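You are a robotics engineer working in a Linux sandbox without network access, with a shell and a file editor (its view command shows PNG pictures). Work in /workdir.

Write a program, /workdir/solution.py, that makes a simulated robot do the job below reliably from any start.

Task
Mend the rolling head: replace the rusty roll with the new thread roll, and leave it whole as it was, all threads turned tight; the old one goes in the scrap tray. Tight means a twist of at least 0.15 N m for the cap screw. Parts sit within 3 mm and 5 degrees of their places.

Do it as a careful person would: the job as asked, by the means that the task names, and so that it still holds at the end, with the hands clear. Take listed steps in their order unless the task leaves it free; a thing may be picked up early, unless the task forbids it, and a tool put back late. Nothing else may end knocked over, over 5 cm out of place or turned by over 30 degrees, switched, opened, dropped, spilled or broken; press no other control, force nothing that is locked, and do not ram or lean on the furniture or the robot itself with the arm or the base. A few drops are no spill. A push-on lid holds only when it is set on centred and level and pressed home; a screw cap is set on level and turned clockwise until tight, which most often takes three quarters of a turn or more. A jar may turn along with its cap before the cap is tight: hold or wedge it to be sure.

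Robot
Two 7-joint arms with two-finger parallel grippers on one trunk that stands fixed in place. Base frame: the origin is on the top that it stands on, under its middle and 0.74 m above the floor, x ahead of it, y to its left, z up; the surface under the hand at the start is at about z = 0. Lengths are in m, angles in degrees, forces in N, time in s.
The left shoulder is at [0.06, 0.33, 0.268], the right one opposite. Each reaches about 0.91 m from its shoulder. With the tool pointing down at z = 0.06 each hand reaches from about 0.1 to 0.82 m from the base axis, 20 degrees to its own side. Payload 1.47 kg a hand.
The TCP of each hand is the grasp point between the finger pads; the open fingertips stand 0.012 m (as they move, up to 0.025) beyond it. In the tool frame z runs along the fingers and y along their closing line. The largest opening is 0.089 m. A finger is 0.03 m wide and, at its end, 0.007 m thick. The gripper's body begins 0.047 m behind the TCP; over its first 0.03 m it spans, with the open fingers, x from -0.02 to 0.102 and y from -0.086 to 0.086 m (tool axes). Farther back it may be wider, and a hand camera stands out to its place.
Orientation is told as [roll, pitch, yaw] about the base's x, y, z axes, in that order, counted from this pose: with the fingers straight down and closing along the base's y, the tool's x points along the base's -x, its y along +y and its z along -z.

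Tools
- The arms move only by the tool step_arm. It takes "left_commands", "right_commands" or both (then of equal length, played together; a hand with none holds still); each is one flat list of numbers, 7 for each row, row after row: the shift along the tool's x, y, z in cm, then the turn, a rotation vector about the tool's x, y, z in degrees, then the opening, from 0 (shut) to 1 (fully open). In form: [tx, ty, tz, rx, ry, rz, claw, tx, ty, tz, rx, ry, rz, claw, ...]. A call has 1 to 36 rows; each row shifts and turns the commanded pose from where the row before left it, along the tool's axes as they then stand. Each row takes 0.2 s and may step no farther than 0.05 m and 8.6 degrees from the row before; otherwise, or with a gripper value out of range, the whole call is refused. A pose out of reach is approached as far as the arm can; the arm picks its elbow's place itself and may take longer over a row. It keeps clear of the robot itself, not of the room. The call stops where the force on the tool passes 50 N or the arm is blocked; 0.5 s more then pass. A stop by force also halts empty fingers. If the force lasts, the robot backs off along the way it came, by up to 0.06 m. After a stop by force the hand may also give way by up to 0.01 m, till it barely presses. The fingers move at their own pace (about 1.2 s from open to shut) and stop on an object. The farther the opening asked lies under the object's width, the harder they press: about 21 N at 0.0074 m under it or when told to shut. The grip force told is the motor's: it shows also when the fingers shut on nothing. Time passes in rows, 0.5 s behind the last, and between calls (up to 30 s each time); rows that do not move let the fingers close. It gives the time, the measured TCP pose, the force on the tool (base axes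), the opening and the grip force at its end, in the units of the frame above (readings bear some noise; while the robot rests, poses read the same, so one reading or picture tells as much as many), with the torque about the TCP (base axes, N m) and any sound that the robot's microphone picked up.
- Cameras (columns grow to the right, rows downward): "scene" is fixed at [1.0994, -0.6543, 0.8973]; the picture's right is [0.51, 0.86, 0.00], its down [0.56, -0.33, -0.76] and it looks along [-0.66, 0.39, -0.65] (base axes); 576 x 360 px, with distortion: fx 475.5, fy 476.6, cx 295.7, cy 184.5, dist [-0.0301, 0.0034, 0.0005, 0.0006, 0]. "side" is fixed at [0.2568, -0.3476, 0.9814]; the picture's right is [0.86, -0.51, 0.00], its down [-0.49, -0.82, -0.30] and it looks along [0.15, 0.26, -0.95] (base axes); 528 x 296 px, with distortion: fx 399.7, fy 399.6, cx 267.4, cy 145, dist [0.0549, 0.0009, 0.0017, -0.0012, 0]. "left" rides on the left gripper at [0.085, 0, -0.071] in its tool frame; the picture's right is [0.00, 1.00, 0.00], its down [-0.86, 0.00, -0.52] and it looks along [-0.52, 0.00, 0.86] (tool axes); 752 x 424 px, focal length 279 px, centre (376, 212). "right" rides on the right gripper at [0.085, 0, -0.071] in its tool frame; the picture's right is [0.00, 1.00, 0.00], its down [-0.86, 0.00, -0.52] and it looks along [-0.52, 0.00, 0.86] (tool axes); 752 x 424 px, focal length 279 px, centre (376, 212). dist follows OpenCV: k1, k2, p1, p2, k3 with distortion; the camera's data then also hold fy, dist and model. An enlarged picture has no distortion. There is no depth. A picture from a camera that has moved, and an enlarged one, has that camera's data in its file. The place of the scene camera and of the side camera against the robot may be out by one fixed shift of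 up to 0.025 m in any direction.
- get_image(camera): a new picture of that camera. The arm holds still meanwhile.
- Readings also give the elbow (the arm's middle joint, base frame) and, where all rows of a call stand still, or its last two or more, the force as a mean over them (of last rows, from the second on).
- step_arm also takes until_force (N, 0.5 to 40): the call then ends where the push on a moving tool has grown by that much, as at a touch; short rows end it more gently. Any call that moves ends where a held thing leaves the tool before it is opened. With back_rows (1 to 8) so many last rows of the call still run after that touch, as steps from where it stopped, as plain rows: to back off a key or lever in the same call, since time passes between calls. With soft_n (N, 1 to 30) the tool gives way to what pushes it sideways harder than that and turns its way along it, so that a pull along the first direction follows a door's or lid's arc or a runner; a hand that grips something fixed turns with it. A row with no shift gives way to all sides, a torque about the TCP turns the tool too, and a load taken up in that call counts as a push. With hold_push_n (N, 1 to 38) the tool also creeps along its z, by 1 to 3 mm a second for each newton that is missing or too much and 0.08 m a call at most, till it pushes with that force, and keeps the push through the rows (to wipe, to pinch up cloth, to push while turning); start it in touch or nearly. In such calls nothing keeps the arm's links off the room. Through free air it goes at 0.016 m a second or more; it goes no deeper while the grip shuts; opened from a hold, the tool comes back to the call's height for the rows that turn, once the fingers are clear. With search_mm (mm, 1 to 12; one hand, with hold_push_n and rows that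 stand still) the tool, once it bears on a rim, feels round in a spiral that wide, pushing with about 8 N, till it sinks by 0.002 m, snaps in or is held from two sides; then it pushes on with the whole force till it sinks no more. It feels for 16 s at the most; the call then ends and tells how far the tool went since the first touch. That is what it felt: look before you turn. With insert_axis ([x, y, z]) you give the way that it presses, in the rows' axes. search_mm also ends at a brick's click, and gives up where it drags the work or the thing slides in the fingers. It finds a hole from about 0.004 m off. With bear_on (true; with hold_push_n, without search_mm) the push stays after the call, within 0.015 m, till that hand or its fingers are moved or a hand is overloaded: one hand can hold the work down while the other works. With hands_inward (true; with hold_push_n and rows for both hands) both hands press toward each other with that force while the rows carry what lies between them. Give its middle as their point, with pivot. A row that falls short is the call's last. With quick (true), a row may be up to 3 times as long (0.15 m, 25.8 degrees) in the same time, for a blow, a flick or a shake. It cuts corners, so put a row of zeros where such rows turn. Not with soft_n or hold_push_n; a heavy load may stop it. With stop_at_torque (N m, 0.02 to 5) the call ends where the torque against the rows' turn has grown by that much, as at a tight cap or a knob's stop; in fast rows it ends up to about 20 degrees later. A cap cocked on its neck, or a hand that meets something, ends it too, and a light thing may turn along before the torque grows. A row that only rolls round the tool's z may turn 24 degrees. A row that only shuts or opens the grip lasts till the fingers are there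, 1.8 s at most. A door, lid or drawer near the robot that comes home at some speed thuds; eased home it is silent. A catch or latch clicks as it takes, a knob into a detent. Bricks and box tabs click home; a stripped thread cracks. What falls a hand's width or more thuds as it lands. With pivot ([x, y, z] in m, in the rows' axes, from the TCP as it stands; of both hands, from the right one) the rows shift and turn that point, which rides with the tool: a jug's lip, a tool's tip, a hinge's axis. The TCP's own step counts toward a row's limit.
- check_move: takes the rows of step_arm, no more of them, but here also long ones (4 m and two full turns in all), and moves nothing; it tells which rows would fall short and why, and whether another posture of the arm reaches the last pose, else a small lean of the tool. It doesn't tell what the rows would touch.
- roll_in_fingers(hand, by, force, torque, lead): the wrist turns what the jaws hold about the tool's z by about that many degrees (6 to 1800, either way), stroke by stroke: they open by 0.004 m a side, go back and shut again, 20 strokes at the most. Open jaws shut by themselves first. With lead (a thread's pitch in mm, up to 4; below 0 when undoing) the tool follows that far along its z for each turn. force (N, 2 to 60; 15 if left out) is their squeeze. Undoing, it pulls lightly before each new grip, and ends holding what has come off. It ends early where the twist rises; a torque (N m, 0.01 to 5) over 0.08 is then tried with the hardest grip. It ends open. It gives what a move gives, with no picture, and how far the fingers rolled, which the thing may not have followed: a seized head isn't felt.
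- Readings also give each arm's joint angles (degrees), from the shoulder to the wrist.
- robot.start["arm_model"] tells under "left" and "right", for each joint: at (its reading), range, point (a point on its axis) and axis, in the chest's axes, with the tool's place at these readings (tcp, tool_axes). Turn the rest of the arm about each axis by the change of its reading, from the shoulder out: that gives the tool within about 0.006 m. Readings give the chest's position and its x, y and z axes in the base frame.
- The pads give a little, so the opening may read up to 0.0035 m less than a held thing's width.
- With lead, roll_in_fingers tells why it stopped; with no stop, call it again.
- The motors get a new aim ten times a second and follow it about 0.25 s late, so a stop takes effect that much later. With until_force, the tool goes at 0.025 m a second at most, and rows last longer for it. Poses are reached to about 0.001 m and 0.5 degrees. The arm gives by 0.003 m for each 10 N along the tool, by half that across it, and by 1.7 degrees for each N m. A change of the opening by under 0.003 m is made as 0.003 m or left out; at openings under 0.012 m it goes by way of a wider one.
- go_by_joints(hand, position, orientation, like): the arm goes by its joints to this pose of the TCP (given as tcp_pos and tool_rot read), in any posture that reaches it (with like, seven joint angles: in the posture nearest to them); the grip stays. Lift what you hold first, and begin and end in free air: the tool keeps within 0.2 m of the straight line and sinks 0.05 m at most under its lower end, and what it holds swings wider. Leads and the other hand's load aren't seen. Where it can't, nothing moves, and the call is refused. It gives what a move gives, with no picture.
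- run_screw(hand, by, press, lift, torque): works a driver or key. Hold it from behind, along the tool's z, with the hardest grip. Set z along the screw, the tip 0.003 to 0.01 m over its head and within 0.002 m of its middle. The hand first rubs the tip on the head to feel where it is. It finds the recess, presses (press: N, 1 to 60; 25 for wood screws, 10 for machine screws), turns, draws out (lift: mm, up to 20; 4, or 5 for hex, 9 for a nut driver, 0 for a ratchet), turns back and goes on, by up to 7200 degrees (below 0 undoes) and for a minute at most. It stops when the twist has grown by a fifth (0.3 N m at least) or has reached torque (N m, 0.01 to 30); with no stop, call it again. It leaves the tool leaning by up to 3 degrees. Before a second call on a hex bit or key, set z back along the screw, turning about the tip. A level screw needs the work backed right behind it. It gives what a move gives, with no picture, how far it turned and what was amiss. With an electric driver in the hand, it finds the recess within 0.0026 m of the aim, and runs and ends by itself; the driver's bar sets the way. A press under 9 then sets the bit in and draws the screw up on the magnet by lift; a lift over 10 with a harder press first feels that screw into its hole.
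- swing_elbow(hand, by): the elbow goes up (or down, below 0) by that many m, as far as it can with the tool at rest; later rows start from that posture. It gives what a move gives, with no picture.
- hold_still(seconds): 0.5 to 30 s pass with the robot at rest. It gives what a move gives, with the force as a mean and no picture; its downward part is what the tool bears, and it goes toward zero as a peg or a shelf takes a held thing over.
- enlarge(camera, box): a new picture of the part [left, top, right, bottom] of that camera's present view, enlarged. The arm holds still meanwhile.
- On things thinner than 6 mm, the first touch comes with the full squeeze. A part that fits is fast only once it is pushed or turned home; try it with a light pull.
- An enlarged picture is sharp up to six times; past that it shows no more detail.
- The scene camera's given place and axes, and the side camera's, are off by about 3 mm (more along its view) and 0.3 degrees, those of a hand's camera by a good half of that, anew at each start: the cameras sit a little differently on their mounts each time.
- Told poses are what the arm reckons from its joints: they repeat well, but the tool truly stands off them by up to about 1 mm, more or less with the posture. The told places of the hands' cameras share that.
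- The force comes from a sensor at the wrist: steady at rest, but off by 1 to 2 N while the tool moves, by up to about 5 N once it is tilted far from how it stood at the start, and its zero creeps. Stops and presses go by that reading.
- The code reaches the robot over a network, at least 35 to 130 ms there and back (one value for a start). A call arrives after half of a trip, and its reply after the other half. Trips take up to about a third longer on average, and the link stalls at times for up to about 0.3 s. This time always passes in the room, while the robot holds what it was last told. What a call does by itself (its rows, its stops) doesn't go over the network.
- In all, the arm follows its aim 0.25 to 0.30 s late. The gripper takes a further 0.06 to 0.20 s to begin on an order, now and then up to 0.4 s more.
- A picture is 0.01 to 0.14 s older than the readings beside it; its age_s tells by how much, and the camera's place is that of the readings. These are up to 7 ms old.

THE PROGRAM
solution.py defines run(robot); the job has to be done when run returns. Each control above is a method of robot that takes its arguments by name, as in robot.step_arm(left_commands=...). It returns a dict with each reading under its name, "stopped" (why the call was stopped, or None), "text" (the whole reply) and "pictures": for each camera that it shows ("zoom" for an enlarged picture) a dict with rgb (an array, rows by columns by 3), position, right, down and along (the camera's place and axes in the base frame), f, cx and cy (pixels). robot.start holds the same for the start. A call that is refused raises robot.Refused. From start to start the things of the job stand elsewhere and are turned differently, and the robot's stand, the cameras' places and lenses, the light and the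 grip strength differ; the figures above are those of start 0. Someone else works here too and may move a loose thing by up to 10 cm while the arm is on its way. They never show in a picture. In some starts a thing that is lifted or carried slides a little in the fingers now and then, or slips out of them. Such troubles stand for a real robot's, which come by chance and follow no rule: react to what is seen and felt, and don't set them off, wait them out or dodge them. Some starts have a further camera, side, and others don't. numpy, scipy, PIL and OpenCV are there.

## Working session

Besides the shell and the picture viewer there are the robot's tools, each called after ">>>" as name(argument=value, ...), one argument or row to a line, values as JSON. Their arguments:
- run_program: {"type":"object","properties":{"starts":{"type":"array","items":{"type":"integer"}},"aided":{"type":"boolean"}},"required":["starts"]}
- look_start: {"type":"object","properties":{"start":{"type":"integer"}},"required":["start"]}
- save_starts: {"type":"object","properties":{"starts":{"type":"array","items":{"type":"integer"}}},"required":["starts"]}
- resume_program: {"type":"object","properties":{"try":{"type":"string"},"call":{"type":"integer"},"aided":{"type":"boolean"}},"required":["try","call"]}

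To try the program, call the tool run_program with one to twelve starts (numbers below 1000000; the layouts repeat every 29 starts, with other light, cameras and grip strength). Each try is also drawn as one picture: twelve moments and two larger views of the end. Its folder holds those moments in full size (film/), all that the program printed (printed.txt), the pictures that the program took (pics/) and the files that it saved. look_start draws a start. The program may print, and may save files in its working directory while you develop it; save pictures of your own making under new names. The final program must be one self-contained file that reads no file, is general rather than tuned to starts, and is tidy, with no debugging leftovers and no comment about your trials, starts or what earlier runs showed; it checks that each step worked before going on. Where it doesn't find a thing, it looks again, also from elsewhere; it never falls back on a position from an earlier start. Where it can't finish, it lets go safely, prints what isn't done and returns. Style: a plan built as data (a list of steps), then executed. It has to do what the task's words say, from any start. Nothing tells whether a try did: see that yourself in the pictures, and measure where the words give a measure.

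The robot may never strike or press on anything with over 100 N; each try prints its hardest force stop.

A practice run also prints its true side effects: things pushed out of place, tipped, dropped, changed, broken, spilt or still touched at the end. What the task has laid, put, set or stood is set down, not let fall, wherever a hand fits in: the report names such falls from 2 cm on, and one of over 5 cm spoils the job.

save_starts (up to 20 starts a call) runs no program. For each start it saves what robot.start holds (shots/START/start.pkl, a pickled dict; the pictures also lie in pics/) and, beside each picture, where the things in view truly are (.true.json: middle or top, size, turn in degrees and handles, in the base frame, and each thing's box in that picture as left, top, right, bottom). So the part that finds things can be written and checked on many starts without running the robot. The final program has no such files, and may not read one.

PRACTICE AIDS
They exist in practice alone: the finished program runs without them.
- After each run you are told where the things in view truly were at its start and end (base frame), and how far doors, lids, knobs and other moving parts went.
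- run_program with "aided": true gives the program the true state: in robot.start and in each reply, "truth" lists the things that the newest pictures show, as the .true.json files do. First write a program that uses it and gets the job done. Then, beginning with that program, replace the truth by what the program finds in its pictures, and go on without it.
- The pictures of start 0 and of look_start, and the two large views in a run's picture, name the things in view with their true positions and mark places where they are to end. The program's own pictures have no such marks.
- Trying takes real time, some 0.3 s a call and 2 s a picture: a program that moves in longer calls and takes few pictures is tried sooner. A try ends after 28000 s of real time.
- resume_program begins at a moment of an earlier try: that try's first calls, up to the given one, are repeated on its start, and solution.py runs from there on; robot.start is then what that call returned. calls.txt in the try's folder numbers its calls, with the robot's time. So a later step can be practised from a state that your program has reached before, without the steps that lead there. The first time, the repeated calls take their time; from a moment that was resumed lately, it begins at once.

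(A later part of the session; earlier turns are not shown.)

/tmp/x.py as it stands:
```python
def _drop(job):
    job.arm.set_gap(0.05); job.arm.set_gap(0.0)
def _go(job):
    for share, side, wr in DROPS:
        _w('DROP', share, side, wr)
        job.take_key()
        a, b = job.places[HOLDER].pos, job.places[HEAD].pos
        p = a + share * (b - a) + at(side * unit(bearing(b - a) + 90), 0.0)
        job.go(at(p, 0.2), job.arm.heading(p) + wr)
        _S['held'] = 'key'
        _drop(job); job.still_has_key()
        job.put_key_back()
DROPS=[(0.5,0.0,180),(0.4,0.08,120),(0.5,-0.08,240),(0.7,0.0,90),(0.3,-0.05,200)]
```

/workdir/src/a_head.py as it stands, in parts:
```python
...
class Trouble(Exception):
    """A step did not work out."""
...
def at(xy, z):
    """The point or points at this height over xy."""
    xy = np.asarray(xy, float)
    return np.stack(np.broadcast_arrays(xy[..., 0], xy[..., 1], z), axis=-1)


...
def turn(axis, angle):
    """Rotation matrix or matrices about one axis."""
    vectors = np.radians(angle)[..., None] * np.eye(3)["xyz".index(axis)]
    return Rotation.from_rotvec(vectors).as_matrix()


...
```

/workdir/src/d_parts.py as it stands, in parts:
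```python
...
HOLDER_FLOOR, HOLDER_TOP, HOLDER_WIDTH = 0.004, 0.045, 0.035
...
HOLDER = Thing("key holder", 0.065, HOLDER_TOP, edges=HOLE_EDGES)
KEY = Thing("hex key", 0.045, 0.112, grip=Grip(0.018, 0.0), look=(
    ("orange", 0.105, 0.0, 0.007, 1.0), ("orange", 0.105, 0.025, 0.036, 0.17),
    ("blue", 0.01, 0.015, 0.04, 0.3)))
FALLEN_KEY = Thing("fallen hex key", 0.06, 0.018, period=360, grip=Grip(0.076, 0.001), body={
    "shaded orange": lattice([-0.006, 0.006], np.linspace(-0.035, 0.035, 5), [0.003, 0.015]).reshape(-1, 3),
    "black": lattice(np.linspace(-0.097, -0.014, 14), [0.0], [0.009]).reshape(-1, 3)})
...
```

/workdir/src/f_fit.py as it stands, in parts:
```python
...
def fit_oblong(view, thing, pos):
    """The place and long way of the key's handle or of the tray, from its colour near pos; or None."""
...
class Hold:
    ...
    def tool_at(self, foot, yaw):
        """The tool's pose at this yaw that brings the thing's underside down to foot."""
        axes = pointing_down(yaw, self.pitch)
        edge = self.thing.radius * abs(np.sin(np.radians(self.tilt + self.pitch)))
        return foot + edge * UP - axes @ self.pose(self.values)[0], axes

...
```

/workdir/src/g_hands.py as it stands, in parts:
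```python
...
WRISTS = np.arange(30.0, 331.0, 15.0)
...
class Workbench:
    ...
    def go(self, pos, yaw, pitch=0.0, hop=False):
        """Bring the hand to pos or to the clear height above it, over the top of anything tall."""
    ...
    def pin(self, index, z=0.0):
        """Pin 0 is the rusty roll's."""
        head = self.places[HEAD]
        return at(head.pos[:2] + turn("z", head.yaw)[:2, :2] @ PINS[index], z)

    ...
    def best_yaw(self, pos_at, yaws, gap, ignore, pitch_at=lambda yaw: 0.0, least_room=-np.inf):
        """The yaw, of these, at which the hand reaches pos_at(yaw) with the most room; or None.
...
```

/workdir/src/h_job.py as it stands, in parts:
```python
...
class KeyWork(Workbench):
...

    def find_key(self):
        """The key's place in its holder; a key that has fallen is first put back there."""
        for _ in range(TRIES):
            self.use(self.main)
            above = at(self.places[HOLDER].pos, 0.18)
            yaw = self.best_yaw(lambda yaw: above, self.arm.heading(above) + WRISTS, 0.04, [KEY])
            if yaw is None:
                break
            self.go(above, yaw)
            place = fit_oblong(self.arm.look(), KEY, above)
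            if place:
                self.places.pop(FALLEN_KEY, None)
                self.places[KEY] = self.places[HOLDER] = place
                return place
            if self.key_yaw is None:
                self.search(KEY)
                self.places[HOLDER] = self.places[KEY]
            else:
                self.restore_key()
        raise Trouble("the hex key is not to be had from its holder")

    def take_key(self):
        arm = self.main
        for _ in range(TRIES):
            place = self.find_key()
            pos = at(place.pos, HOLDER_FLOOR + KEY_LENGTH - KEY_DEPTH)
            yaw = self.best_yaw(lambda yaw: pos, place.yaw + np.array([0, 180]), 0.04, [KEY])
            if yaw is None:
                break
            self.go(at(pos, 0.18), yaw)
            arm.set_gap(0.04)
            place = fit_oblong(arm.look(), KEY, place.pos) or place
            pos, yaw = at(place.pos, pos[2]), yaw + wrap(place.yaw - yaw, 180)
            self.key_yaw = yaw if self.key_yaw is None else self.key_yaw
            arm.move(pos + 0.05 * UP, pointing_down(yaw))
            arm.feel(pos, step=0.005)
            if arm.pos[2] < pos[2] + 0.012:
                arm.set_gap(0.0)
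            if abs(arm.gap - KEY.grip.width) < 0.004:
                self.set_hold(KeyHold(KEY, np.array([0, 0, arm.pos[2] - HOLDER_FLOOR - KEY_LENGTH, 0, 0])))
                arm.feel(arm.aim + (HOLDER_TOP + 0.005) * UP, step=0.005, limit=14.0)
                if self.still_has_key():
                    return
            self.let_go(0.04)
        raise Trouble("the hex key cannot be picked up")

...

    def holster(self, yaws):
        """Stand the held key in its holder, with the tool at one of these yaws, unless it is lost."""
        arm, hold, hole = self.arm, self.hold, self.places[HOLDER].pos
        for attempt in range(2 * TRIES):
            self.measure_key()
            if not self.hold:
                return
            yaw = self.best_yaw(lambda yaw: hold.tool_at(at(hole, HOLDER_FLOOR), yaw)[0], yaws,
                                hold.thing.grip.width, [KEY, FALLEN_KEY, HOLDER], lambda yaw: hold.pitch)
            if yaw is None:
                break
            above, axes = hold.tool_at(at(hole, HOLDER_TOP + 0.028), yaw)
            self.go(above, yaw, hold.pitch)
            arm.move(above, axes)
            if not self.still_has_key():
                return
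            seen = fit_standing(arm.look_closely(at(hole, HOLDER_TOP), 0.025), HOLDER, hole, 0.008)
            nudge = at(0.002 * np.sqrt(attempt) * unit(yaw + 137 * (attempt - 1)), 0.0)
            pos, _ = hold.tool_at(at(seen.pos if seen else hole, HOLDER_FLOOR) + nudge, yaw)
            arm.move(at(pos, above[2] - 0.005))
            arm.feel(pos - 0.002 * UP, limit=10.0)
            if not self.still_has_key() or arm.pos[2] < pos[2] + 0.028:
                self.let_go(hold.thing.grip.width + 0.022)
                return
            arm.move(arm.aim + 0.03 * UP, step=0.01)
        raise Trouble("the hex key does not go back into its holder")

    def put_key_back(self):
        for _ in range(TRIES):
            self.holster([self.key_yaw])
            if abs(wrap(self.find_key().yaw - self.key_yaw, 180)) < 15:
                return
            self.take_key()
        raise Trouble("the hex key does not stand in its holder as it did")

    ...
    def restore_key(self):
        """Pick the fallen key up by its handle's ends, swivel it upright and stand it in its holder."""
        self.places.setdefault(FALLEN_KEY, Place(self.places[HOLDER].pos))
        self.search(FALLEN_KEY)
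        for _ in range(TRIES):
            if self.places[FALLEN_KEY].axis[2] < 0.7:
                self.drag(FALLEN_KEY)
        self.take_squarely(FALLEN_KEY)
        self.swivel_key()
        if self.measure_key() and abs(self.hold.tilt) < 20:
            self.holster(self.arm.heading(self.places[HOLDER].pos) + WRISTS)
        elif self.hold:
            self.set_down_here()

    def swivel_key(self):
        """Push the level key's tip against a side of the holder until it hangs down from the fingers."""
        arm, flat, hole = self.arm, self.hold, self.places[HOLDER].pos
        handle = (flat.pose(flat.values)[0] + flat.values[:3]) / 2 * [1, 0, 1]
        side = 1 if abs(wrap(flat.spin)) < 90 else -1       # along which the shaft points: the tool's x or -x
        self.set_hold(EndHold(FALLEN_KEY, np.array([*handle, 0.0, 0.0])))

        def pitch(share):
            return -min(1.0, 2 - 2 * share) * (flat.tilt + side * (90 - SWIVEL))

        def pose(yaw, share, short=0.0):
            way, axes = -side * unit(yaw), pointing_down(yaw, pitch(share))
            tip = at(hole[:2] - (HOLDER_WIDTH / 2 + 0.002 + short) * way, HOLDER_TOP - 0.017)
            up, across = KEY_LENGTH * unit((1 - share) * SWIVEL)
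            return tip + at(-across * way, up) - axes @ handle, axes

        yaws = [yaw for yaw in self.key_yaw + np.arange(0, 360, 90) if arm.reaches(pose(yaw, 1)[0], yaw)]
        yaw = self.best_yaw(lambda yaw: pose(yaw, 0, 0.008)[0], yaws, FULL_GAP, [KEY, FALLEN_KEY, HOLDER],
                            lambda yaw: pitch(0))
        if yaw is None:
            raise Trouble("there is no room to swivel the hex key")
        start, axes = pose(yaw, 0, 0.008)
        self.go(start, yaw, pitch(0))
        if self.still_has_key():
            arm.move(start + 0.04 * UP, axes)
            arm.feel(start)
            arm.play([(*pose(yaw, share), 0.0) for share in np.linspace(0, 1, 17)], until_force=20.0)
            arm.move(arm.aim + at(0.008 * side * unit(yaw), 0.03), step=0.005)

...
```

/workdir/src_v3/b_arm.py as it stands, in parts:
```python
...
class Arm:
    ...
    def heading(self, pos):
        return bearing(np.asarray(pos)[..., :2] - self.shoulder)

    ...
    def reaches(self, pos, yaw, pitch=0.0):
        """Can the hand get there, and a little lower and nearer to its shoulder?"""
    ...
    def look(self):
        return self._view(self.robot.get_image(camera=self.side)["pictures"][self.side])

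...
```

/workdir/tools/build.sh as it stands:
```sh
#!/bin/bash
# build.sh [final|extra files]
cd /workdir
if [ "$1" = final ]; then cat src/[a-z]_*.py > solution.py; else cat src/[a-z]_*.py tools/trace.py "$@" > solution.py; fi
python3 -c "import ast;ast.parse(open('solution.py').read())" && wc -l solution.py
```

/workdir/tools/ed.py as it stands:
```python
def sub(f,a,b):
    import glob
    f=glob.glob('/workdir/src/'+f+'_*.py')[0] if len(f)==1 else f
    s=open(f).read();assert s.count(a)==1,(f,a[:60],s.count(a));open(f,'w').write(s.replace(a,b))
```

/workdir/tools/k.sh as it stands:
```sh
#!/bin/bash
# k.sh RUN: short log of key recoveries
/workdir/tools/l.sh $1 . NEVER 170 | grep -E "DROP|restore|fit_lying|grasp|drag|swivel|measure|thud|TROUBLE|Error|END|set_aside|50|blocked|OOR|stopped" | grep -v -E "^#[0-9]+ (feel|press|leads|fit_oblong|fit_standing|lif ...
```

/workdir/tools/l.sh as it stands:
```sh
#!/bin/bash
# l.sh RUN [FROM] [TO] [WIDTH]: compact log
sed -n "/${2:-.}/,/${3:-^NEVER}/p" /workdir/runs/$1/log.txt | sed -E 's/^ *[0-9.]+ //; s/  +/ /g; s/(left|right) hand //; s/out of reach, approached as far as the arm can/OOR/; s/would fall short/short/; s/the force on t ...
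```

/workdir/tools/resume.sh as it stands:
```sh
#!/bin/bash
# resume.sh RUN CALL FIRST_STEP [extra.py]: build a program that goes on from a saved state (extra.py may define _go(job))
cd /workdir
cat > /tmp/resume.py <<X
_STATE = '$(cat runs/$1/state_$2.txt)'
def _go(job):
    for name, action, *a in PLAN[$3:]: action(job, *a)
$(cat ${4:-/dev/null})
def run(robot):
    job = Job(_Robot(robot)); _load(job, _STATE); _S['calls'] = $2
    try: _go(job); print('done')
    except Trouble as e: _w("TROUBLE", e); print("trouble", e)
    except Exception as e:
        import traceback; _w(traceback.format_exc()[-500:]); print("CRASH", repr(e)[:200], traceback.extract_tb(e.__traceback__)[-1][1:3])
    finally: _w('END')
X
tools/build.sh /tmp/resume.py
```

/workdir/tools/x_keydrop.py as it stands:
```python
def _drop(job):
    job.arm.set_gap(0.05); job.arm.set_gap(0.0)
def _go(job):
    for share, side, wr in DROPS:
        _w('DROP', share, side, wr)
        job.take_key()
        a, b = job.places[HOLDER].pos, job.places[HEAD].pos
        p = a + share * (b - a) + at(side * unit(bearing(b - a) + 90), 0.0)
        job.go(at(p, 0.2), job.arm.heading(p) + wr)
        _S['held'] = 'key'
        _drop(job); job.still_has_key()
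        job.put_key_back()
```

```bash
cd /workdir && tools/k.sh 049_start1001 | cut -c1-150; ls runs/042_start230 | head -30; for r in runs/042_*; do echo $r $(grep -n "tighten" $r/log.txt | head -1 | cut -c1-80); done
```

```text
#422 DROP 0.5 0.0 180
#437 heard: thud
#441 > restore_key 
#458 fit_lying P([279.8 -34.1 0.0],-41.2) q0.97 
#469 grasp FK,138.8,0,0.0889 -> True 
#470 > swivel_key 
#485 measure -> True FK [-5.1 -0.0 7.1 2.8 0.0] q0.97
#488 measure -> True FK [-4.5 -0.0 6.6 2.7 0.0] q0.97
#500 DROP 0.4 0.08 120
#500 > take_key 
#514 heard: thud
#518 > restore_key 
#539 fit_lying P([227.3 200.1 8.7],-69.4,lean90>6) q0.82 
#539 > drag FK
#546 heard: thud
#569 fit_lying P([207.8 198.5 0.0],6.9) q0.95 
#582 grasp FK,6.916,0,0.0889 -> True 
#583 > swivel_key 
#599 measure -> True FK [-1.9 -0.0 13.3 -0.9 0.0] q0.95
#603 measure -> True FK [-2.1 -0.0 13.7 -0.7 0.0] q0.95
#615 DROP 0.5 -0.08 240
#629 heard: thud
#630 heard: thud
#633 > restore_key 
#650 ! detour [392.0 28.1 170.0] [392.0 28.0 170.0]
#655 fit_lying P([389.6 56.3 6.2],5.9,lean15>-94) q0.90 
#665 stopped in row 3 (left hand): touch
#665 grasp FK,185.9,2.485,0.0889 -> False 
#675 fit_lying P([388.9 54.8 3.9],4.8) q0.85 
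#685 stopped in row 2 (left hand): touch
#685 grasp FK,184.8,0,0.0889 -> False 
#696 fit_lying P([388.4 56.8 4.6],4.0,lean12>-89) q0.85 
#706 stopped in row 2 (left hand): touch
#706 grasp FK,4.005,-0.7343,0.0889 -> False 
#716 fit_lying P([388.6 54.2 3.7],4.4) q0.85 
#716 > drag FK
#721 stopped in row 5 (left hand): touch
#747 fit_lying P([386.9 38.2 4.9],6.0,lean13>-89) q0.97 
#758 stopped in row 3 (left hand): touch
#758 grasp FK,186,1.151,0.0889 -> False 
#768 fit_lying P([385.6 37.1 0.0],4.0) q0.92 
#777 stopped in row 2 (left hand): touch
#777 grasp FK,184,0,0.0889 -> False 
#802 fit_lying P([387.7 38.6 5.6],3.6,lean15>-120) q0.96 
#811 stopped in row 2 (left hand): touch
#811 grasp FK,3.649,-8.5,0.0889 -> False 
#821 fit_lying P([386.1 36.9 0.0],4.3) q0.92 
#821 > drag FK
#826 stopped in row 4 (left hand): touch
#852 fit_lying P([387.0 32.1 0.0],5.5) q0.96 
#863 stopped in row 8 (left hand): touch
#863 grasp FK,185.5,0,0.0889 -> False 
#887 fit_lying P([386.7 32.9 0.0],5.8) q0.97 
#897 stopped in row 3 (left hand): touch
#897 grasp FK,185.8,0,0.0889 -> False 
#922 fit_lying P([386.7 32.6 0.0],5.5) q0.97 
#933 stopped in row 8 (left hand): touch
#933 grasp FK,5.517,0,0.0889 -> False 
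#957 fit_lying P([386.8 32.3 0.0],5.6) q0.97 
#957 > drag FK
#965 stopped in row 5 (left hand): touch
#993 fit_lying (_,_,_,_,_),FK,[378.0 -18.0 5.0] -> P([375.3 9.9 0.0],7.7) q0.96 
#1001 stopped in row 8 (left hand): touch
#1002 grasp FK,187.7,0,0.0889 -> True 
#1003 > swivel_key 
#1019 measure -> True FK [5.4 -0.0 17.7 -3.9 0.0] q0.96
#1022 measure -> True FK [5.1 -0.0 17.9 -3.9 0.0] q0.96
#1034 DROP 0.7 0.0 90
#1048 heard: thud
#1052 > restore_key 
#1077 fit_lying (_,_,_,_,_),FK,[368.0 -36.0 5.0] -> P([386.1 -12.5 8.7],-114.2,lean90>156) q0.79 
#1077 > drag FK
#1110 fit_lying (_,_,_,_,_),FK,[404.0 10.0 5.0] -> P([397.4 -17.4 -0.5],158.6,lean22>159) q0.92 
#1120 grasp FK,158.6,21.92,0.0889 -> True 
#1121 > swivel_key 
#1136 measure -> True FK [-1.1 0.0 9.0 -4.4 0.0] q0.92
#1139 measure -> True FK [-1.6 0.0 9.6 -4.2 0.0] q0.92
#1151 DROP 0.3 -0.05 200
#1165 heard: thud
#1169 > restore_key 
#1185 fit_lying P([222.1 -142.1 0.0],-118.7) q0.92 
#1196 grasp FK,61.34,0,0.0889 -> True 
#1197 > swivel_key 
#1212 measure -> True FK [-6.1 -0.0 11.7 2.9 0.0] q0.92
#1215 measure -> True FK [-5.8 -0.0 11.5 2.7 0.0] q0.92
#1242 measure -> True hex key [1.6 0.0 -4.8 -1.2 0.0] q0.52
#1244 heard: thud, thud | stopped in row 4 (left hand): the held thing left the tool
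#1245 heard: thud
#1249 > restore_key 
#1266 fit_lying P([80.8 28.8 0.0],-28.9) q0.71 
#1278 > drag FK
#1284 stopped in row 5 (left hand): touch
#1307 fit_lying P([107.7 70.6 0.0],-28.5) q0.80 
#1313 grasp FK,-28.52,0,0.0889 -> True 
#1314 > swivel_key 
#1330 measure -> True FK [-4.6 0.0 13.7 -0.5 0.0] q0.80
#1334 measure -> True FK [-4.6 0.0 13.6 -0.6 0.0] q0.80
#1361 measure -> True hex key [1.0 0.0 -4.7 -1.7 0.0] q0.79
#1373 END
calls.txt
film
film.png
log.txt
pics
printed.txt
solution.py
state_127.txt
state_136.txt
state_151.txt
state_170.txt
state_205.txt
state_231.txt
state_257.txt
state_278.txt
state_28.txt
state_314.txt
state_350.txt
state_37.txt
state_386.txt
state_411.txt
state_421.txt
state_431.txt
state_447.txt
state_456.txt
state_67.txt
state_97.txt
runs/042_start230 310: 943.5 #386 == tighten cap screw 1
runs/042_start231 345:1004.2 #417 == tighten cap screw 1
runs/042_start233 306: 956.5 #383 == tighten cap screw 1
runs/042_start234 338:1020.1 #425 == tighten cap screw 1
runs/042_start235 337:1004.9 #399 == tighten cap screw 1
runs/042_start237 295: 889.0 #370 == tighten cap screw 1
runs/042_start238 304: 906.8 #380 == tighten cap screw 1
runs/042_start239 326: 985.6 #405 == tighten cap screw 1
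runs/042_start241
runs/042_start242 307: 965.5 #385 == tighten cap screw 1
runs/042_start243 305: 953.4 #385 == tighten cap screw 1
runs/042_start245 309: 956.0 #388 == tighten cap screw 1
```

```bash
cd /workdir && (cat tools/x_keydrop.py; echo "DROPS=[(0.5,0.0,150),(0.4,0.06,100),(0.6,-0.06,250),(0.1,0.0,180)]") > /tmp/x.py; tools/resume.sh 042_start230 386 15 /tmp/x.py
```

```text
2104 solution.py
```

>>> resume_program(
  try="042_start230",
  call=386,
)

```text
start 230: the program ran to its end; ended at 1503 s after 400 calls; force stops 0; side effects: none; picture: runs/050_start230/film.png
truly, at the start (base frame, m): thread roll middle [0.41, -0.051, 0.013], turned 6.0 degrees; bronze thrust washer middle [0.367, -0.199, 0.073], turned -45.0 degrees; thread roll middle [0.419, -0.185, 0.057], turned -45.0 degrees; bronze thrust washer middle [0.419, -0.185, 0.073], turned -45.0 degrees; thread roll middle [0.381, -0.147, 0.057], turned -45.0 degrees; bronze thrust washer middle [0.381, -0.147, 0.073], turned -45.0 degrees; front plate middle [0.383, -0.182, 0.089], turned -45.0 degrees; cap screw middle [0.367, -0.199, 0.082], turned -45.0 degrees; cap screw middle [0.419, -0.185, 0.082], turned -45.0 degrees; cap screw middle [0.381, -0.147, 0.082], turned -45.0 degrees; rusty roll middle [0.367, -0.199, 0.057], turned -45.0 degrees; scrap tray top [0.234, -0.07, 0.004], turned -68.0 degrees; leaflet middle [0.59, 0.039, 0.133], turned -43.0 degrees; tee handled hex key middle [0.555, -0.301, 0.058], turned -45.0 degrees; scrap tray middle [0.234, -0.07, 0.015], turned -68.0 degrees
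truly, at the end (base frame, m): thread roll middle [0.367, -0.199, 0.057], turned -2.0 degrees; bronze thrust washer middle [0.367, -0.199, 0.073], turned -45.0 degrees; thread roll middle [0.419, -0.185, 0.057], turned -45.0 degrees; bronze thrust washer middle [0.419, -0.185, 0.073], turned -45.0 degrees; thread roll middle [0.381, -0.147, 0.057], turned -45.0 degrees; bronze thrust washer middle [0.381, -0.147, 0.073], turned -45.0 degrees; front plate middle [0.384, -0.182, 0.089], turned -45.0 degrees; cap screw middle [0.367, -0.199, 0.082], turned -6.0 degrees; cap screw middle [0.419, -0.185, 0.082], turned -5.0 degrees; cap screw middle [0.381, -0.147, 0.082], turned -5.0 degrees; rusty roll middle [0.235, -0.069, 0.017], turned 112.0 degrees; scrap tray top [0.234, -0.07, 0.004], turned -68.0 degrees; tee handled hex key middle [0.553, -0.301, 0.058], turned 123.0 degrees; leaflet middle [0.591, 0.041, 0.133], turned -42.0 degrees; scrap tray middle [0.234, -0.07, 0.015], turned -68.0 degrees
done
```

```bash
cd /workdir && tools/k.sh 050_start230 | cut -c1-150; (cat tools/x_keydrop.py; echo "DROPS=[(0.5,0.0,150),(0.4,0.06,100),(0.6,-0.06,250),(0.1,0.0,180)]") > /tmp/x.py; tools/resume.sh 042_start231 417 15 /tmp/x.py
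```

```text
#386 DROP 0.5 0.0 150
#401 heard: thud
#402 heard: thud
#405 > restore_key 
#421 fit_lying P([445.4 -314.5 0.0],-140.1) q1.00 
#427 grasp FK,39.89,0,0.0889 -> True 
#428 > swivel_key 
#443 measure -> False FK [0.7 -0.0 9.3 0.0 0.0] q1.00
#446 measure -> True FK [-5.3 -0.0 7.6 5.4 0.0] q1.00
#449 measure -> False FK [-5.3 -0.0 7.6 5.4 0.0] q1.00
#452 measure -> False FK [-5.3 -0.0 7.6 5.4 0.0] q1.00
#455 measure -> True FK [-5.5 -0.0 7.8 5.5 0.0] q1.00
#482 measure -> True hex key [0.1 0.0 -3.4 0.3 0.0] q0.44
#494 DROP 0.4 0.06 100
#508 heard: thud
#509 > put_key_back 
#509 > holster (135.6)
#512 > restore_key 
#529 fit_lying P([274.6 -389.8 7.3],172.3,lean90>86) q0.79 
#529 > drag FK
#536 heard: thud
#559 fit_lying P([274.4 -409.5 0.0],87.5) q0.99 
#564 grasp FK,267.5,0,0.0889 -> True 
#565 > swivel_key 
#580 measure -> False FK [-0.1 0.0 9.9 0.0 0.0] q0.99
#583 measure -> False FK [-0.1 0.0 9.9 0.0 0.0] q0.99
#586 measure -> True FK [-3.6 0.0 8.5 2.7 0.0] q0.99
#589 measure -> True FK [-3.4 0.0 8.3 2.6 0.0] q0.99
#601 DROP 0.6 -0.06 250
#615 heard: thud
#619 > restore_key 
#643 fit_lying (_,_,_,_,_),FK,[616.0 -216.0 5.0] -> P([626.5 -190.0 0.0],-26.5) q0.96 
#644 ! detour [559.6 -150.6 321.7] [626.5 -190.0 155.4]
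#652 grasp FK,153.5,0,0.0889 -> True 
#653 > swivel_key 
#668 measure -> True FK [-7.6 -0.0 7.3 5.8 0.0] q0.96
#671 measure -> True FK [-7.4 -0.0 7.1 5.7 0.0] q0.96
#698 measure -> True hex key [0.6 0.0 -4.4 0.2 0.0] q0.46
#710 DROP 0.1 0.0 180
#724 heard: thud, thud
#728 > restore_key 
#744 fit_lying P([555.6 -190.5 0.0],-166.2) q0.92 
#755 grasp FK,-166.2,0,0.0889 -> True 
#756 > swivel_key 
#771 measure -> True FK [5.9 0.0 8.0 -6.2 0.0] q0.92
#774 measure -> True FK [5.5 0.0 8.5 -6.0 0.0] q0.92
#786 END
2104 solution.py
```

>>> resume_program(
  try="042_start231",
  call=417,
)

```text
start 231: the program ran to its end; ended at 1127 s after 96 calls; force stops 0; side effects: none; picture: runs/051_start231/film.png
truly, at the start (base frame, m): thread roll middle [0.326, 0.288, 0.013], turned 2.0 degrees; bronze thrust washer middle [0.226, 0.057, 0.073], turned -135.0 degrees; thread roll middle [0.239, 0.005, 0.057], turned -135.0 degrees; bronze thrust washer middle [0.239, 0.005, 0.073], turned -135.0 degrees; thread roll middle [0.277, 0.043, 0.057], turned -135.0 degrees; bronze thrust washer middle [0.277, 0.043, 0.073], turned -135.0 degrees; front plate middle [0.242, 0.041, 0.089], turned -135.0 degrees; cap screw middle [0.226, 0.057, 0.082], turned -135.0 degrees; cap screw middle [0.239, 0.005, 0.082], turned -135.0 degrees; cap screw middle [0.277, 0.043, 0.082], turned -135.0 degrees; rusty roll middle [0.226, 0.057, 0.057], turned -135.0 degrees; scrap tray top [0.458, 0.182, 0.004], turned 7.0 degrees; leaflet middle [0.549, -0.072, 0.133], turned -136.0 degrees; tee handled hex key middle [0.124, -0.131, 0.058], turned -135.0 degrees; scrap tray middle [0.458, 0.182, 0.015], turned 7.0 degrees
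truly, at the end (base frame, m): thread roll middle [0.226, 0.058, 0.057], turned -34.0 degrees; bronze thrust washer middle [0.226, 0.058, 0.073], turned -118.0 degrees; thread roll middle [0.239, 0.005, 0.057], turned -135.0 degrees; bronze thrust washer middle [0.239, 0.005, 0.073], turned -135.0 degrees; thread roll middle [0.277, 0.043, 0.057], turned -135.0 degrees; bronze thrust washer middle [0.277, 0.043, 0.073], turned -135.0 degrees; front plate middle [0.242, 0.041, 0.089], turned -135.0 degrees; cap screw middle [0.226, 0.057, 0.082], turned -131.0 degrees; cap screw middle [0.239, 0.005, 0.082], turned -102.0 degrees; cap screw middle [0.277, 0.043, 0.082], turned -107.0 degrees; rusty roll middle [0.459, 0.183, 0.017], turned -176.0 degrees; scrap tray top [0.458, 0.182, 0.004], turned 7.0 degrees; tee handled hex key middle [0.124, -0.131, 0.058], turned -97.0 degrees; leaflet middle [0.549, -0.072, 0.133], turned -136.0 degrees
trouble the hex key cannot be picked up
```

```bash
cd /workdir && tools/l.sh 051_start231 . NEVER 170 | cut -c1-170 | tail -70
```

```text
#417 DROP 0.5 0.0 150
#417 > take_key 
#418 ! check_move short:  meet the other arm; short by 0.014 m and 7.0 degrees; no clear posture reaches the last pose from here; it does
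#422 fit_oblong hex_key,[118.8 -133.6 180.0] -> P([124.3 -131.4 0.0],-135.1) 
#426 fit_oblong hex_key,[124.3 -131.4 0.0] -> P([123.7 -131.3 0.0],-135.2) 
#428 feel [123.7 -131.3 99.0] miss [-0.1 0.4 -0.3] dF [-0.2 -0.4 0.4] gap 39.9 elb 0.04
#430 feel [123.7 -131.3 149.0] miss [0.4 0.6 -0.4] dF [ 0. -0.2 -0.4] gap 17.5 elb 0.02
#433 ! step_arm heard: thud
#434 > put_key_back 
#434 > holster (-135.2)
#435 ! check_move short:  meet the other arm; short by 0.023 m and 1.0 degrees; no clear posture reaches the last pose from here; it does
#436 ! check_move short:  meet the other arm; short by 0.033 m and 2.0 degrees; no clear posture reaches the last pose from here; it does
#439 fit_oblong hex_key,[124.3 -131.4 180.0] -> None 
#439 > restore_key 
#448 leads (_,_,_,_),fallen_hex_key -> ([164.0 -58.0 5.0],[218.0 -68.0 15.0],[190.0 -60.0 35.0],[192.0 -60.0 95.0]) 
#455 fit_lying (_,_,_),fallen_hex_key,[164.0 -58.0 5.0] -> P([192.9 -62.6 3.6],78.5) q0.85 pic10 
#460 choose_grip fallen_hex_key -> (78.53,0) 
#466 feel [192.9 -62.6 21.6] miss [-0.6 0.2 0.7] dF [-0.4 0.7 1.3] gap 88.8 elb 0.02
#467 grasp fallen_hex_key,78.53,0,0.0889 -> True 
#468 feel [192.9 -62.6 36.6] miss [-1.2 0.5 0.3] dF [-0.1 0.1 -1.1] gap 75.9 elb 0.02
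#468 lift P([192.9 -62.6 3.6],78.5),78.53 -> True 
#468 > swivel_key 
#470 ! check_move short:  meet the other arm; short by 0.112 m and 0.0 degrees; another posture of the arm reaches the last pose)
#471 ! check_move short:  meet the other arm; short by 0.112 m and 0.0 degrees; another posture of the arm reaches the last pose)
#477 feel [60.6 -67.4 103.7] miss [-0.3 -0.0 0.3] dF [-0.3 0. -0.1] gap 75.9 elb 0.08
#483 measure -> True fallen hex key [-8.3 0.0 18.0 2.1 0.0] q0.85 pic11
#483 > holster 
#487 measure -> True fallen hex key [-8.5 0.0 18.4 2.2 0.0] q0.85 pic12
#488 ! check_move short:  meet the other arm; short by 0.121 m and 0.0 degrees; another posture of the arm reaches the last pose)
#489 ! check_move short:  meet the other arm; short by 0.099 m and 0.0 degrees; another posture of the arm reaches the last pose)
#493 fit_standing key_holder,[124.3 -131.4 0.0],0.008 -> None q0.17 pic13 
#495 feel [133.4 -132.6 119.0] miss [-0.6 -0.1 1.7] dF [-0.1 0.8 3.4] gap 75.9 elb 0.02
#498 ! check_move short:  meet the other arm; short by 0.003 m and 13.0 degrees; another posture of the arm reaches the last pose)
#499 ! check_move short:  meet the other arm; short by 0.002 m and 13.0 degrees; no clear posture reaches the last pose from her
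#500 ! check_move short:  meet the other arm; short by 0.002 m and 6.0 degrees; no clear posture reaches the last pose from here; it d
#501 ! check_move short:  meet the other arm; short by 0.005 m and 7.0 degrees; no clear posture reaches the last pose from here; it does
#505 fit_oblong hex_key,[124.3 -131.4 180.0] -> P([124.8 -131.3 0.0],83.1) 
#505 > take_key 
#506 ! check_move short:  meet the other arm; short by 0.003 m and 22.0 degrees; another posture of the arm reaches the last pose)
#507 ! check_move short:  meet the other arm; short by 0.002 m and 22.0 degrees; no clear posture reaches the last pose from her
#508 ! check_move short:  meet the other arm; short by 0.003 m and 15.0 degrees; no clear posture reaches the last pose from here; it 
#509 ! check_move short:  meet the other arm; short by 0.007 m and 14.0 degrees; no clear posture reaches the last pose from here; it doe
#512 fit_oblong hex_key,[124.8 -131.3 180.0] -> P([124.7 -131.4 0.0],83.0) 
#513 ! check_move short:  meet the other arm; short by 0.006 m and 21.0 degrees; another posture of the arm reaches the last pos
#513 TROUBLE the hex key cannot be picked up
#513 END
```

View /workdir/runs/051_start231/film.png

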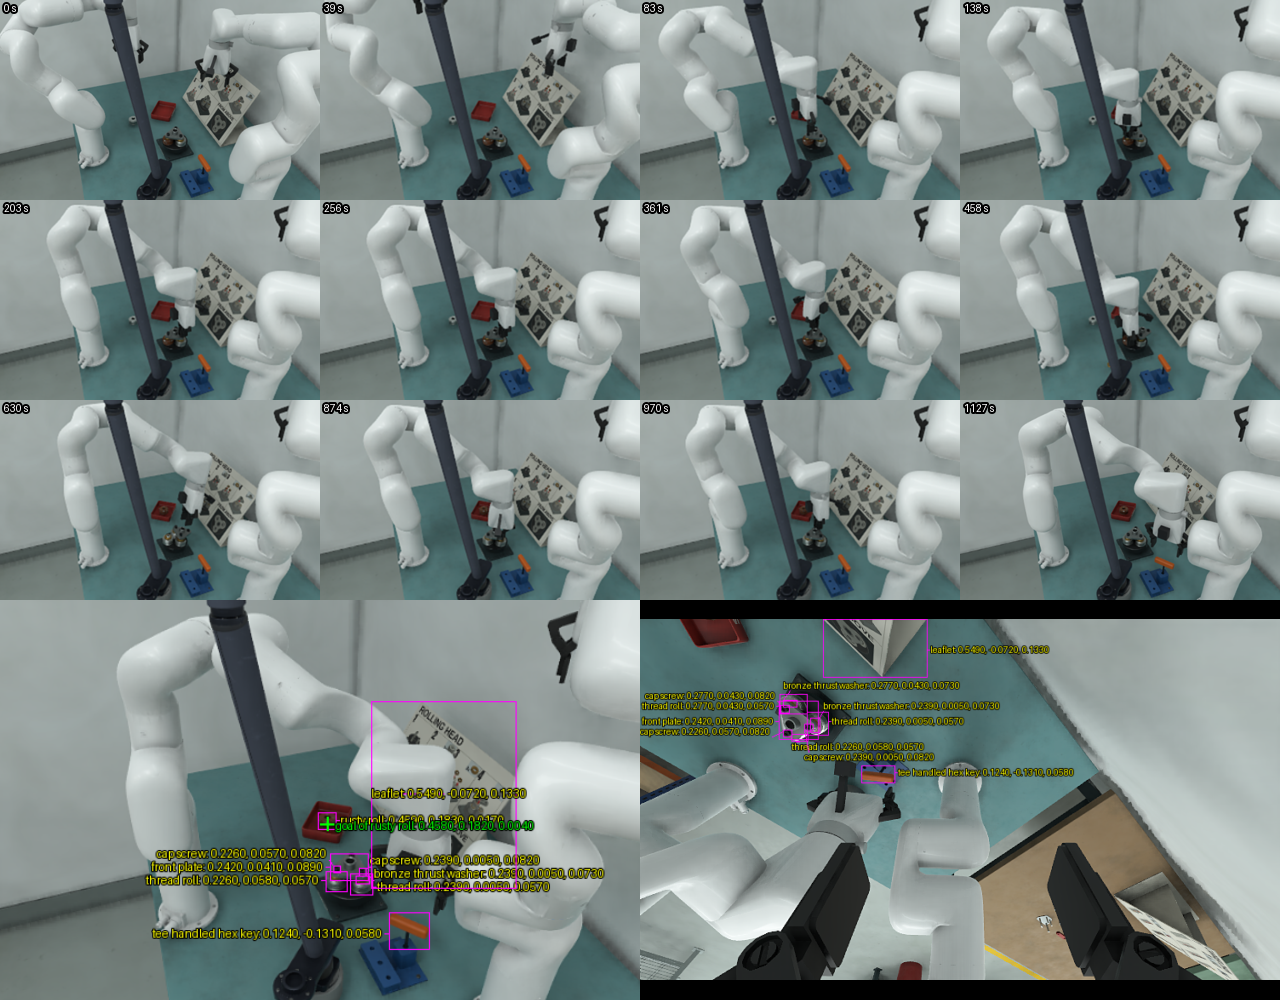

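```bash
cd /workdir && python3 - <<'E'
exec(open('tools/ed.py').read())
sub('h', '''    def holster(self, yaws):
        """Stand the held key in its holder, with the tool at one of these yaws, unless it is lost."""
''', '''    def holster(self):
        """Stand the held key in its holder, turned as nearly as may be as it stood, unless it is lost."""
''')
sub('h', '''            yaw = self.best_yaw(lambda yaw: hold.tool_at(at(hole, HOLDER_FLOOR), yaw)[0], yaws,
                                hold.thing.grip.width, [KEY, FALLEN_KEY, HOLDER], lambda yaw: hold.pitch)
            if yaw is None:
''', '''            yaws = self.key_yaw - hold.spin + np.array([0, 180, 20, -20, 160, -160, 45, -45, 135, -135])
            yaw = next((yaw for yaw in yaws
                        if arm.reaches(hold.tool_at(at(hole, HOLDER_FLOOR), yaw)[0], yaw, hold.pitch)), None)
            if yaw is None:
''')
sub('h', '''            self.holster([self.key_yaw])
            if abs(wrap''', '''            self.holster()
            if abs(wrap''')
sub('h', '''            self.holster([self.key_yaw])
        raise''', '''            self.holster()
        raise''')
sub('h', '''            self.holster(self.arm.heading(self.places[HOLDER].pos) + WRISTS)
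''', '''            self.holster()
''')
sub('h', '''np.array([*handle, 0.0, 0.0])))''', '''np.array([*handle, 0.0, 90.0])))''')
E
grep -n "holster" src/*.py tools/trace.py; awk 'length>110{print FILENAME": "FNR}' src/*.py; tools/resume.sh 042_start231 417 15 /tmp/x.py
```

```text
src/h_job.py:89:    def holster(self):
src/h_job.py:119:            self.holster()
src/h_job.py:137:            self.holster()
src/h_job.py:179:            self.holster()
tools/trace.py:66:for _n in ('try_to_take', 'set_aside', 'search', 'take_key', 'try_key', 'put_key_back', 'spin', 'find_tray', 'try_to_set_down', 'examine', 'restore_key', 'holster', 'drag', 'swivel_key'): _wrap(Job, _n, True)
2105 solution.py
```

>>> resume_program(
  try="042_start231",
  call=417,
)

```text
start 231: the program ran to its end; ended at 1133 s after 86 calls; force stops 0; side effects: none; picture: runs/052_start231/film.png
truly, at the start (base frame, m): thread roll middle [0.326, 0.288, 0.013], turned 2.0 degrees; bronze thrust washer middle [0.226, 0.057, 0.073], turned -135.0 degrees; thread roll middle [0.239, 0.005, 0.057], turned -135.0 degrees; bronze thrust washer middle [0.239, 0.005, 0.073], turned -135.0 degrees; thread roll middle [0.277, 0.043, 0.057], turned -135.0 degrees; bronze thrust washer middle [0.277, 0.043, 0.073], turned -135.0 degrees; front plate middle [0.242, 0.041, 0.089], turned -135.0 degrees; cap screw middle [0.226, 0.057, 0.082], turned -135.0 degrees; cap screw middle [0.239, 0.005, 0.082], turned -135.0 degrees; cap screw middle [0.277, 0.043, 0.082], turned -135.0 degrees; rusty roll middle [0.226, 0.057, 0.057], turned -135.0 degrees; scrap tray top [0.458, 0.182, 0.004], turned 7.0 degrees; leaflet middle [0.549, -0.072, 0.133], turned -136.0 degrees; tee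 handled hex key middle [0.124, -0.131, 0.058], turned -135.0 degrees; scrap tray middle [0.458, 0.182, 0.015], turned 7.0 degrees
truly, at the end (base frame, m): thread roll middle [0.225, 0.058, 0.057], turned -34.0 degrees; bronze thrust washer middle [0.225, 0.058, 0.073], turned -118.0 degrees; thread roll middle [0.239, 0.005, 0.057], turned -135.0 degrees; bronze thrust washer middle [0.239, 0.005, 0.073], turned -135.0 degrees; thread roll middle [0.277, 0.043, 0.057], turned -135.0 degrees; bronze thrust washer middle [0.277, 0.043, 0.073], turned -135.0 degrees; front plate middle [0.242, 0.041, 0.089], turned -135.0 degrees; cap screw middle [0.226, 0.057, 0.082], turned -131.0 degrees; cap screw middle [0.239, 0.005, 0.082], turned -102.0 degrees; cap screw middle [0.277, 0.043, 0.082], turned -107.0 degrees; rusty roll middle [0.459, 0.183, 0.017], turned -176.0 degrees; scrap tray top [0.458, 0.182, 0.004], turned 7.0 degrees; tee handled hex key middle [0.122, -0.13, 0.058], turned 45.0 degrees; leaflet middle [0.549, -0.072, 0.133], turned -136.0 degrees
trouble the hex key cannot be picked up
```

```bash
cd /workdir && tools/l.sh 052_start231 . NEVER 260 | cut -c1-260 | tail -22; grep "check_move" runs/052_start231/log.txt | tail -3 | cut -c1-500
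```

```text
#465 ! step_arm stopped in row 8 (left hand): touch
#465 feel [257.3 -84.2 18.0] miss [-0.0 -0.0 4.3] dF [-0.4 0.1 0.7] gap 88.8 elb 0.04
#466 grasp fallen_hex_key,166.1,0,0.0889 -> True 
#467 feel [257.4 -84.2 37.1] miss [-0.3 0.6 -0.5] dF [-0.4 0.2 -0.5] gap 76.6 elb 0.04
#467 lift P([257.3 -84.2 0.0],-13.9),166.1 -> True 
#467 > swivel_key 
#470 ! check_move short:  meet the other arm; short by 0.029 m and 22.0 degrees; no clear posture reaches the last pose from here; it doe
#471 ! check_move short:  meet the other arm; short by 0.104 m and 0.0 degrees; another posture of the arm reaches the last pose)
#476 feel [61.2 -67.6 107.8] miss [-0.6 0.3 0.3] dF [-0.2 0.3 -0.1] gap 75.9 elb 0.04
#482 measure -> True fallen hex key [10.4 0.0 26.0 -6.2 90.0] q0.95 pic11
#482 > holster 
#486 measure -> True fallen hex key [11.1 0.0 24.6 -6.4 90.0] q0.95 pic12
#490 fit_standing key_holder,[124.4 -131.4 0.0],0.008 -> P([124.0 -131.5 0.0],-0.0) q0.50 pic13 
#492 feel [114.3 -121.7 124.2] miss [0.1 -0.3 0.7] dF [-0.3 0.3 3.3] gap 75.9 elb 0.02
#498 fit_oblong hex_key,[124.4 -131.4 180.0] -> P([121.7 -129.2 0.0],-135.2) 
#498 DROP 0.4 0.06 100
#498 > take_key 
#501 fit_oblong hex_key,[121.7 -129.2 180.0] -> P([121.9 -129.7 0.0],-135.0) 
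#502 ! check_move short:  meet the other arm; short by 0.005 m and 18.0 degrees; another posture of the arm reaches the last pos
#503 ! check_move short:  meet the other arm; short by 0.006 m and 20.0 degrees; another posture of the arm reaches the last pose)
#503 TROUBLE the hex key cannot be picked up
#503 END
1088.6 #471     ! check_move left hand would fall short: row 4 (row 4: the arm would meet the other arm; short by 0.104 m and 0.0 degrees; another posture of the arm reaches the last pose)
1132.4 #502   ! check_move left hand would fall short: row 2, 3, 4, 5, 6 (row 2: the arm would meet the other arm; short by 0.005 m and 18.0 degrees; another posture of the arm reaches the last pos
1132.4 #503   ! check_move left hand would fall short: row 3, 4, 5 (row 3: the arm would meet the other arm; short by 0.006 m and 20.0 degrees; another posture of the arm reaches the last pose)
```

```bash
cd /workdir && python3 - <<'E'
exec(open('tools/ed.py').read())
sub('h', '''    def find_key(self):
''', '''    def go_over_key(self, pos, yaws):
        """Go above pos at the best of these yaws, by way of the head if the wrist needs room to turn."""
        for _ in range(2):
            yaw = self.best_yaw(lambda yaw: pos, yaws, 0.04, [KEY])
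            if yaw is not None:
                self.go(at(pos, 0.18), yaw)
                return yaw
            self.go(self.pin(0), self.arm.heading(self.pin(0)) + 180)
        raise Trouble("the hex key is out of reach")

    def find_key(self):
''')
sub('h', '''            yaw = self.best_yaw(lambda yaw: above, self.arm.heading(above) + WRISTS, 0.04, [KEY])
            if yaw is None:
                break
            self.go(above, yaw)
            place = fit_oblong(self.arm.look(), KEY, above)
''', '''            self.go_over_key(above, self.arm.heading(above) + WRISTS)
            place = fit_oblong(self.arm.look(), KEY, above)
''')
sub('h', '''            yaw = self.best_yaw(lambda yaw: pos, place.yaw + np.array([0, 180]), 0.04, [KEY])
            if yaw is None:
                break
            self.go(at(pos, 0.18), yaw)
''', '''            yaw = self.go_over_key(pos, place.yaw + np.array([0, 180]))
''')
E
awk 'length>110{print FILENAME": "FNR}' src/*.py; tools/resume.sh 042_start231 417 15 /tmp/x.py
```

```text
2109 solution.py
```

>>> resume_program(
  try="042_start231",
  call=417,
)

```text
start 231: the program ran to its end; ended at 1411 s after 286 calls; force stops 0; side effects: none; picture: runs/053_start231/film.png
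truly, at the start (base frame, m): thread roll middle [0.326, 0.288, 0.013], turned 2.0 degrees; bronze thrust washer middle [0.226, 0.057, 0.073], turned -135.0 degrees; thread roll middle [0.239, 0.005, 0.057], turned -135.0 degrees; bronze thrust washer middle [0.239, 0.005, 0.073], turned -135.0 degrees; thread roll middle [0.277, 0.043, 0.057], turned -135.0 degrees; bronze thrust washer middle [0.277, 0.043, 0.073], turned -135.0 degrees; front plate middle [0.242, 0.041, 0.089], turned -135.0 degrees; cap screw middle [0.226, 0.057, 0.082], turned -135.0 degrees; cap screw middle [0.239, 0.005, 0.082], turned -135.0 degrees; cap screw middle [0.277, 0.043, 0.082], turned -135.0 degrees; rusty roll middle [0.226, 0.057, 0.057], turned -135.0 degrees; scrap tray top [0.458, 0.182, 0.004], turned 7.0 degrees; leaflet middle [0.549, -0.072, 0.133], turned -136.0 degrees; tee handled hex key middle [0.124, -0.131, 0.058], turned -135.0 degrees; scrap tray middle [0.458, 0.182, 0.015], turned 7.0 degrees
truly, at the end (base frame, m): thread roll middle [0.226, 0.057, 0.057], turned -35.0 degrees; bronze thrust washer middle [0.226, 0.057, 0.073], turned -118.0 degrees; thread roll middle [0.239, 0.005, 0.057], turned -135.0 degrees; bronze thrust washer middle [0.239, 0.005, 0.073], turned -135.0 degrees; thread roll middle [0.277, 0.043, 0.057], turned -135.0 degrees; bronze thrust washer middle [0.277, 0.043, 0.073], turned -135.0 degrees; front plate middle [0.242, 0.041, 0.089], turned -135.0 degrees; cap screw middle [0.226, 0.057, 0.082], turned -131.0 degrees; cap screw middle [0.239, 0.005, 0.082], turned -102.0 degrees; cap screw middle [0.277, 0.043, 0.082], turned -107.0 degrees; rusty roll middle [0.459, 0.183, 0.017], turned -176.0 degrees; scrap tray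 top [0.458, 0.182, 0.004], turned 7.0 degrees
trouble the fallen hex key is out of reach
```

```bash
cd /workdir && tools/k.sh 053_start231 | cut -c1-150; tools/l.sh 053_start231 . NEVER 200 | cut -c1-200 | tail -32
```

```text
#417 DROP 0.5 0.0 150
#433 heard: thud
#434 heard: thud
#439 > restore_key 
#455 fit_lying P([105.3 -29.9 0.0],133.1) q0.88 
#466 grasp FK,313.1,0,0.0889 -> True 
#467 > swivel_key 
#482 measure -> True FK [3.2 0.0 16.7 -0.5 90.0] q0.88
#486 measure -> True FK [3.4 0.0 16.4 -0.7 90.0] q0.88
#500 DROP 0.4 0.06 100
#500 > take_key 
#504 ! check_move short:  meet the other arm; short by 0.005 m and 21.0 degrees; another posture of the arm reaches the last pos
#505 ! check_move short:  meet the other arm; short by 0.006 m and 19.0 degrees; another posture of the arm reaches the last pose)
#520 heard: thud
#526 > restore_key 
#546 fit_lying P([83.8 -47.8 1.5],126.0,lean30>126) q0.79 
#556 > drag FK
#563 stopped in row 6 (left hand): touch
#585 fit_lying P([69.7 -27.6 -0.6],131.6,lean17>133) q0.65 
#595 > drag FK
#625 fit_lying P([63.0 -26.8 -1.1],145.5,lean16>146) q0.64 
#635 > drag FK
#665 fit_lying P([54.7 -17.5 0.0],140.5) q0.42 
#675 > drag FK
#703 TROUBLE the FK is out of reach
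#703 END
#675 ! check_move short:  meet the robot's body; short by 0.079 m and 0.0 degrees; no clear posture reaches the last pose from here; it doe
#675 > drag fallen_hex_key
#676 ! check_move short:  meet the robot's body; short by 0.009 m and 1.0 degrees; no clear posture reaches the last pose from here)
#677 ! check_move short:  meet the robot's body; short by 0.103 m and 0.0 degrees; no clear posture reaches the last pose from here)
#678 ! check_move short:  meet the robot's body; short by 0.007 m and 1.0 degrees; no clear posture reaches the last pose from here)
#679 ! check_move short:  meet the robot's body; short by 0.06 m and 0.0 degrees; no clear posture reaches the last pose from here)
#680 ! check_move short:  meet the robot's body; short by 0.017 m and 1.0 degrees; no clear posture reaches the last pose from here)
#681 ! check_move short:  meet the robot's body; short by 0.027 m and 7.0 degrees; no clear posture reaches the last pose from here; it 
#682 ! check_move short:  meet the robot's body; short by 0.009 m and 4.0 degrees; no clear posture reaches the last pose from here)
#683 ! check_move short:  meet the robot's body; short by 0.06 m and 0.0 degrees; no clear posture reaches the last pose from here; it does
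#684 ! check_move short:  meet the robot's body; short by 0.004 m and 1.0 degrees; no clear posture reaches the last pose from here)
#685 ! check_move short:  meet the robot's body; short by 0.014 m and 1.0 degrees; no clear posture reaches the last pose from here)
#686 ! check_move short:  meet the robot's body; short by 0.028 m and 4.0 degrees; no clear posture reaches the last pose from here)
#687 ! check_move short:  meet the robot's body; short by 0.017 m and 1.0 degrees; no clear posture reaches the last pose from here)
#688 ! check_move short:  meet the robot's body; short by 0.031 m and 3.0 degrees; no clear posture reaches the last pose from here)
#689 ! check_move short:  meet the robot's body; short by 0.017 m and 2.0 degrees; no clear posture reaches the last pose from here)
#690 ! check_move short:  meet the robot's body; short by 0.085 m and 0.0 degrees; no clear posture reaches the last pose from here)
#691 ! check_move short:  meet the robot's body; short by 0.023 m and 2.0 degrees; no clear posture reaches the last pose from here)
#692 ! check_move short:  meet the robot's body; short by 0.064 m and 0.0 degrees; no clear posture reaches the last pose from here)
#693 ! check_move short:  meet the robot's body; short by 0.011 m and 1.0 degrees; no clear posture reaches the last pose from here)
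#694 ! check_move short:  meet the robot's body; short by 0.031 m and 5.0 degrees; no clear posture reaches the last pose from here)
#695 ! check_move short:  meet the robot's body; short by 0.042 m and 6.0 degrees; no clear posture reaches the last pose from here)
#696 ! check_move short:  meet the robot's body; short by 0.089 m and 0.0 degrees; no clear posture reaches the last pose from here)
#697 ! check_move short:  meet the robot's body; short by 0.01 m and 1.0 degrees; no clear posture reaches the last pose from here)
#698 ! check_move short:  meet the robot's body; short by 0.016 m and 2.0 degrees; no clear posture reaches the last pose from here)
#699 ! check_move short:  meet the robot's body; short by 0.032 m and 4.0 degrees; no clear posture reaches the last pose from here)
#700 ! check_move short:  meet the robot's body; short by 0.019 m and 3.0 degrees; no clear posture reaches the last pose from here)
#701 ! check_move short:  meet the robot's body; short by 0.016 m and 2.0 degrees; no clear posture reaches the last pose from here)
#702 ! check_move short:  meet the robot's body; short by 0.009 m and 2.0 degrees; no clear posture reaches the last pose from here)
#703 ! check_move short:  meet the robot's body; short by 0.01 m and 1.0 degrees; no clear posture reaches the last pose from here)
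#703 TROUBLE the fallen hex key is out of reach
#703 END
```

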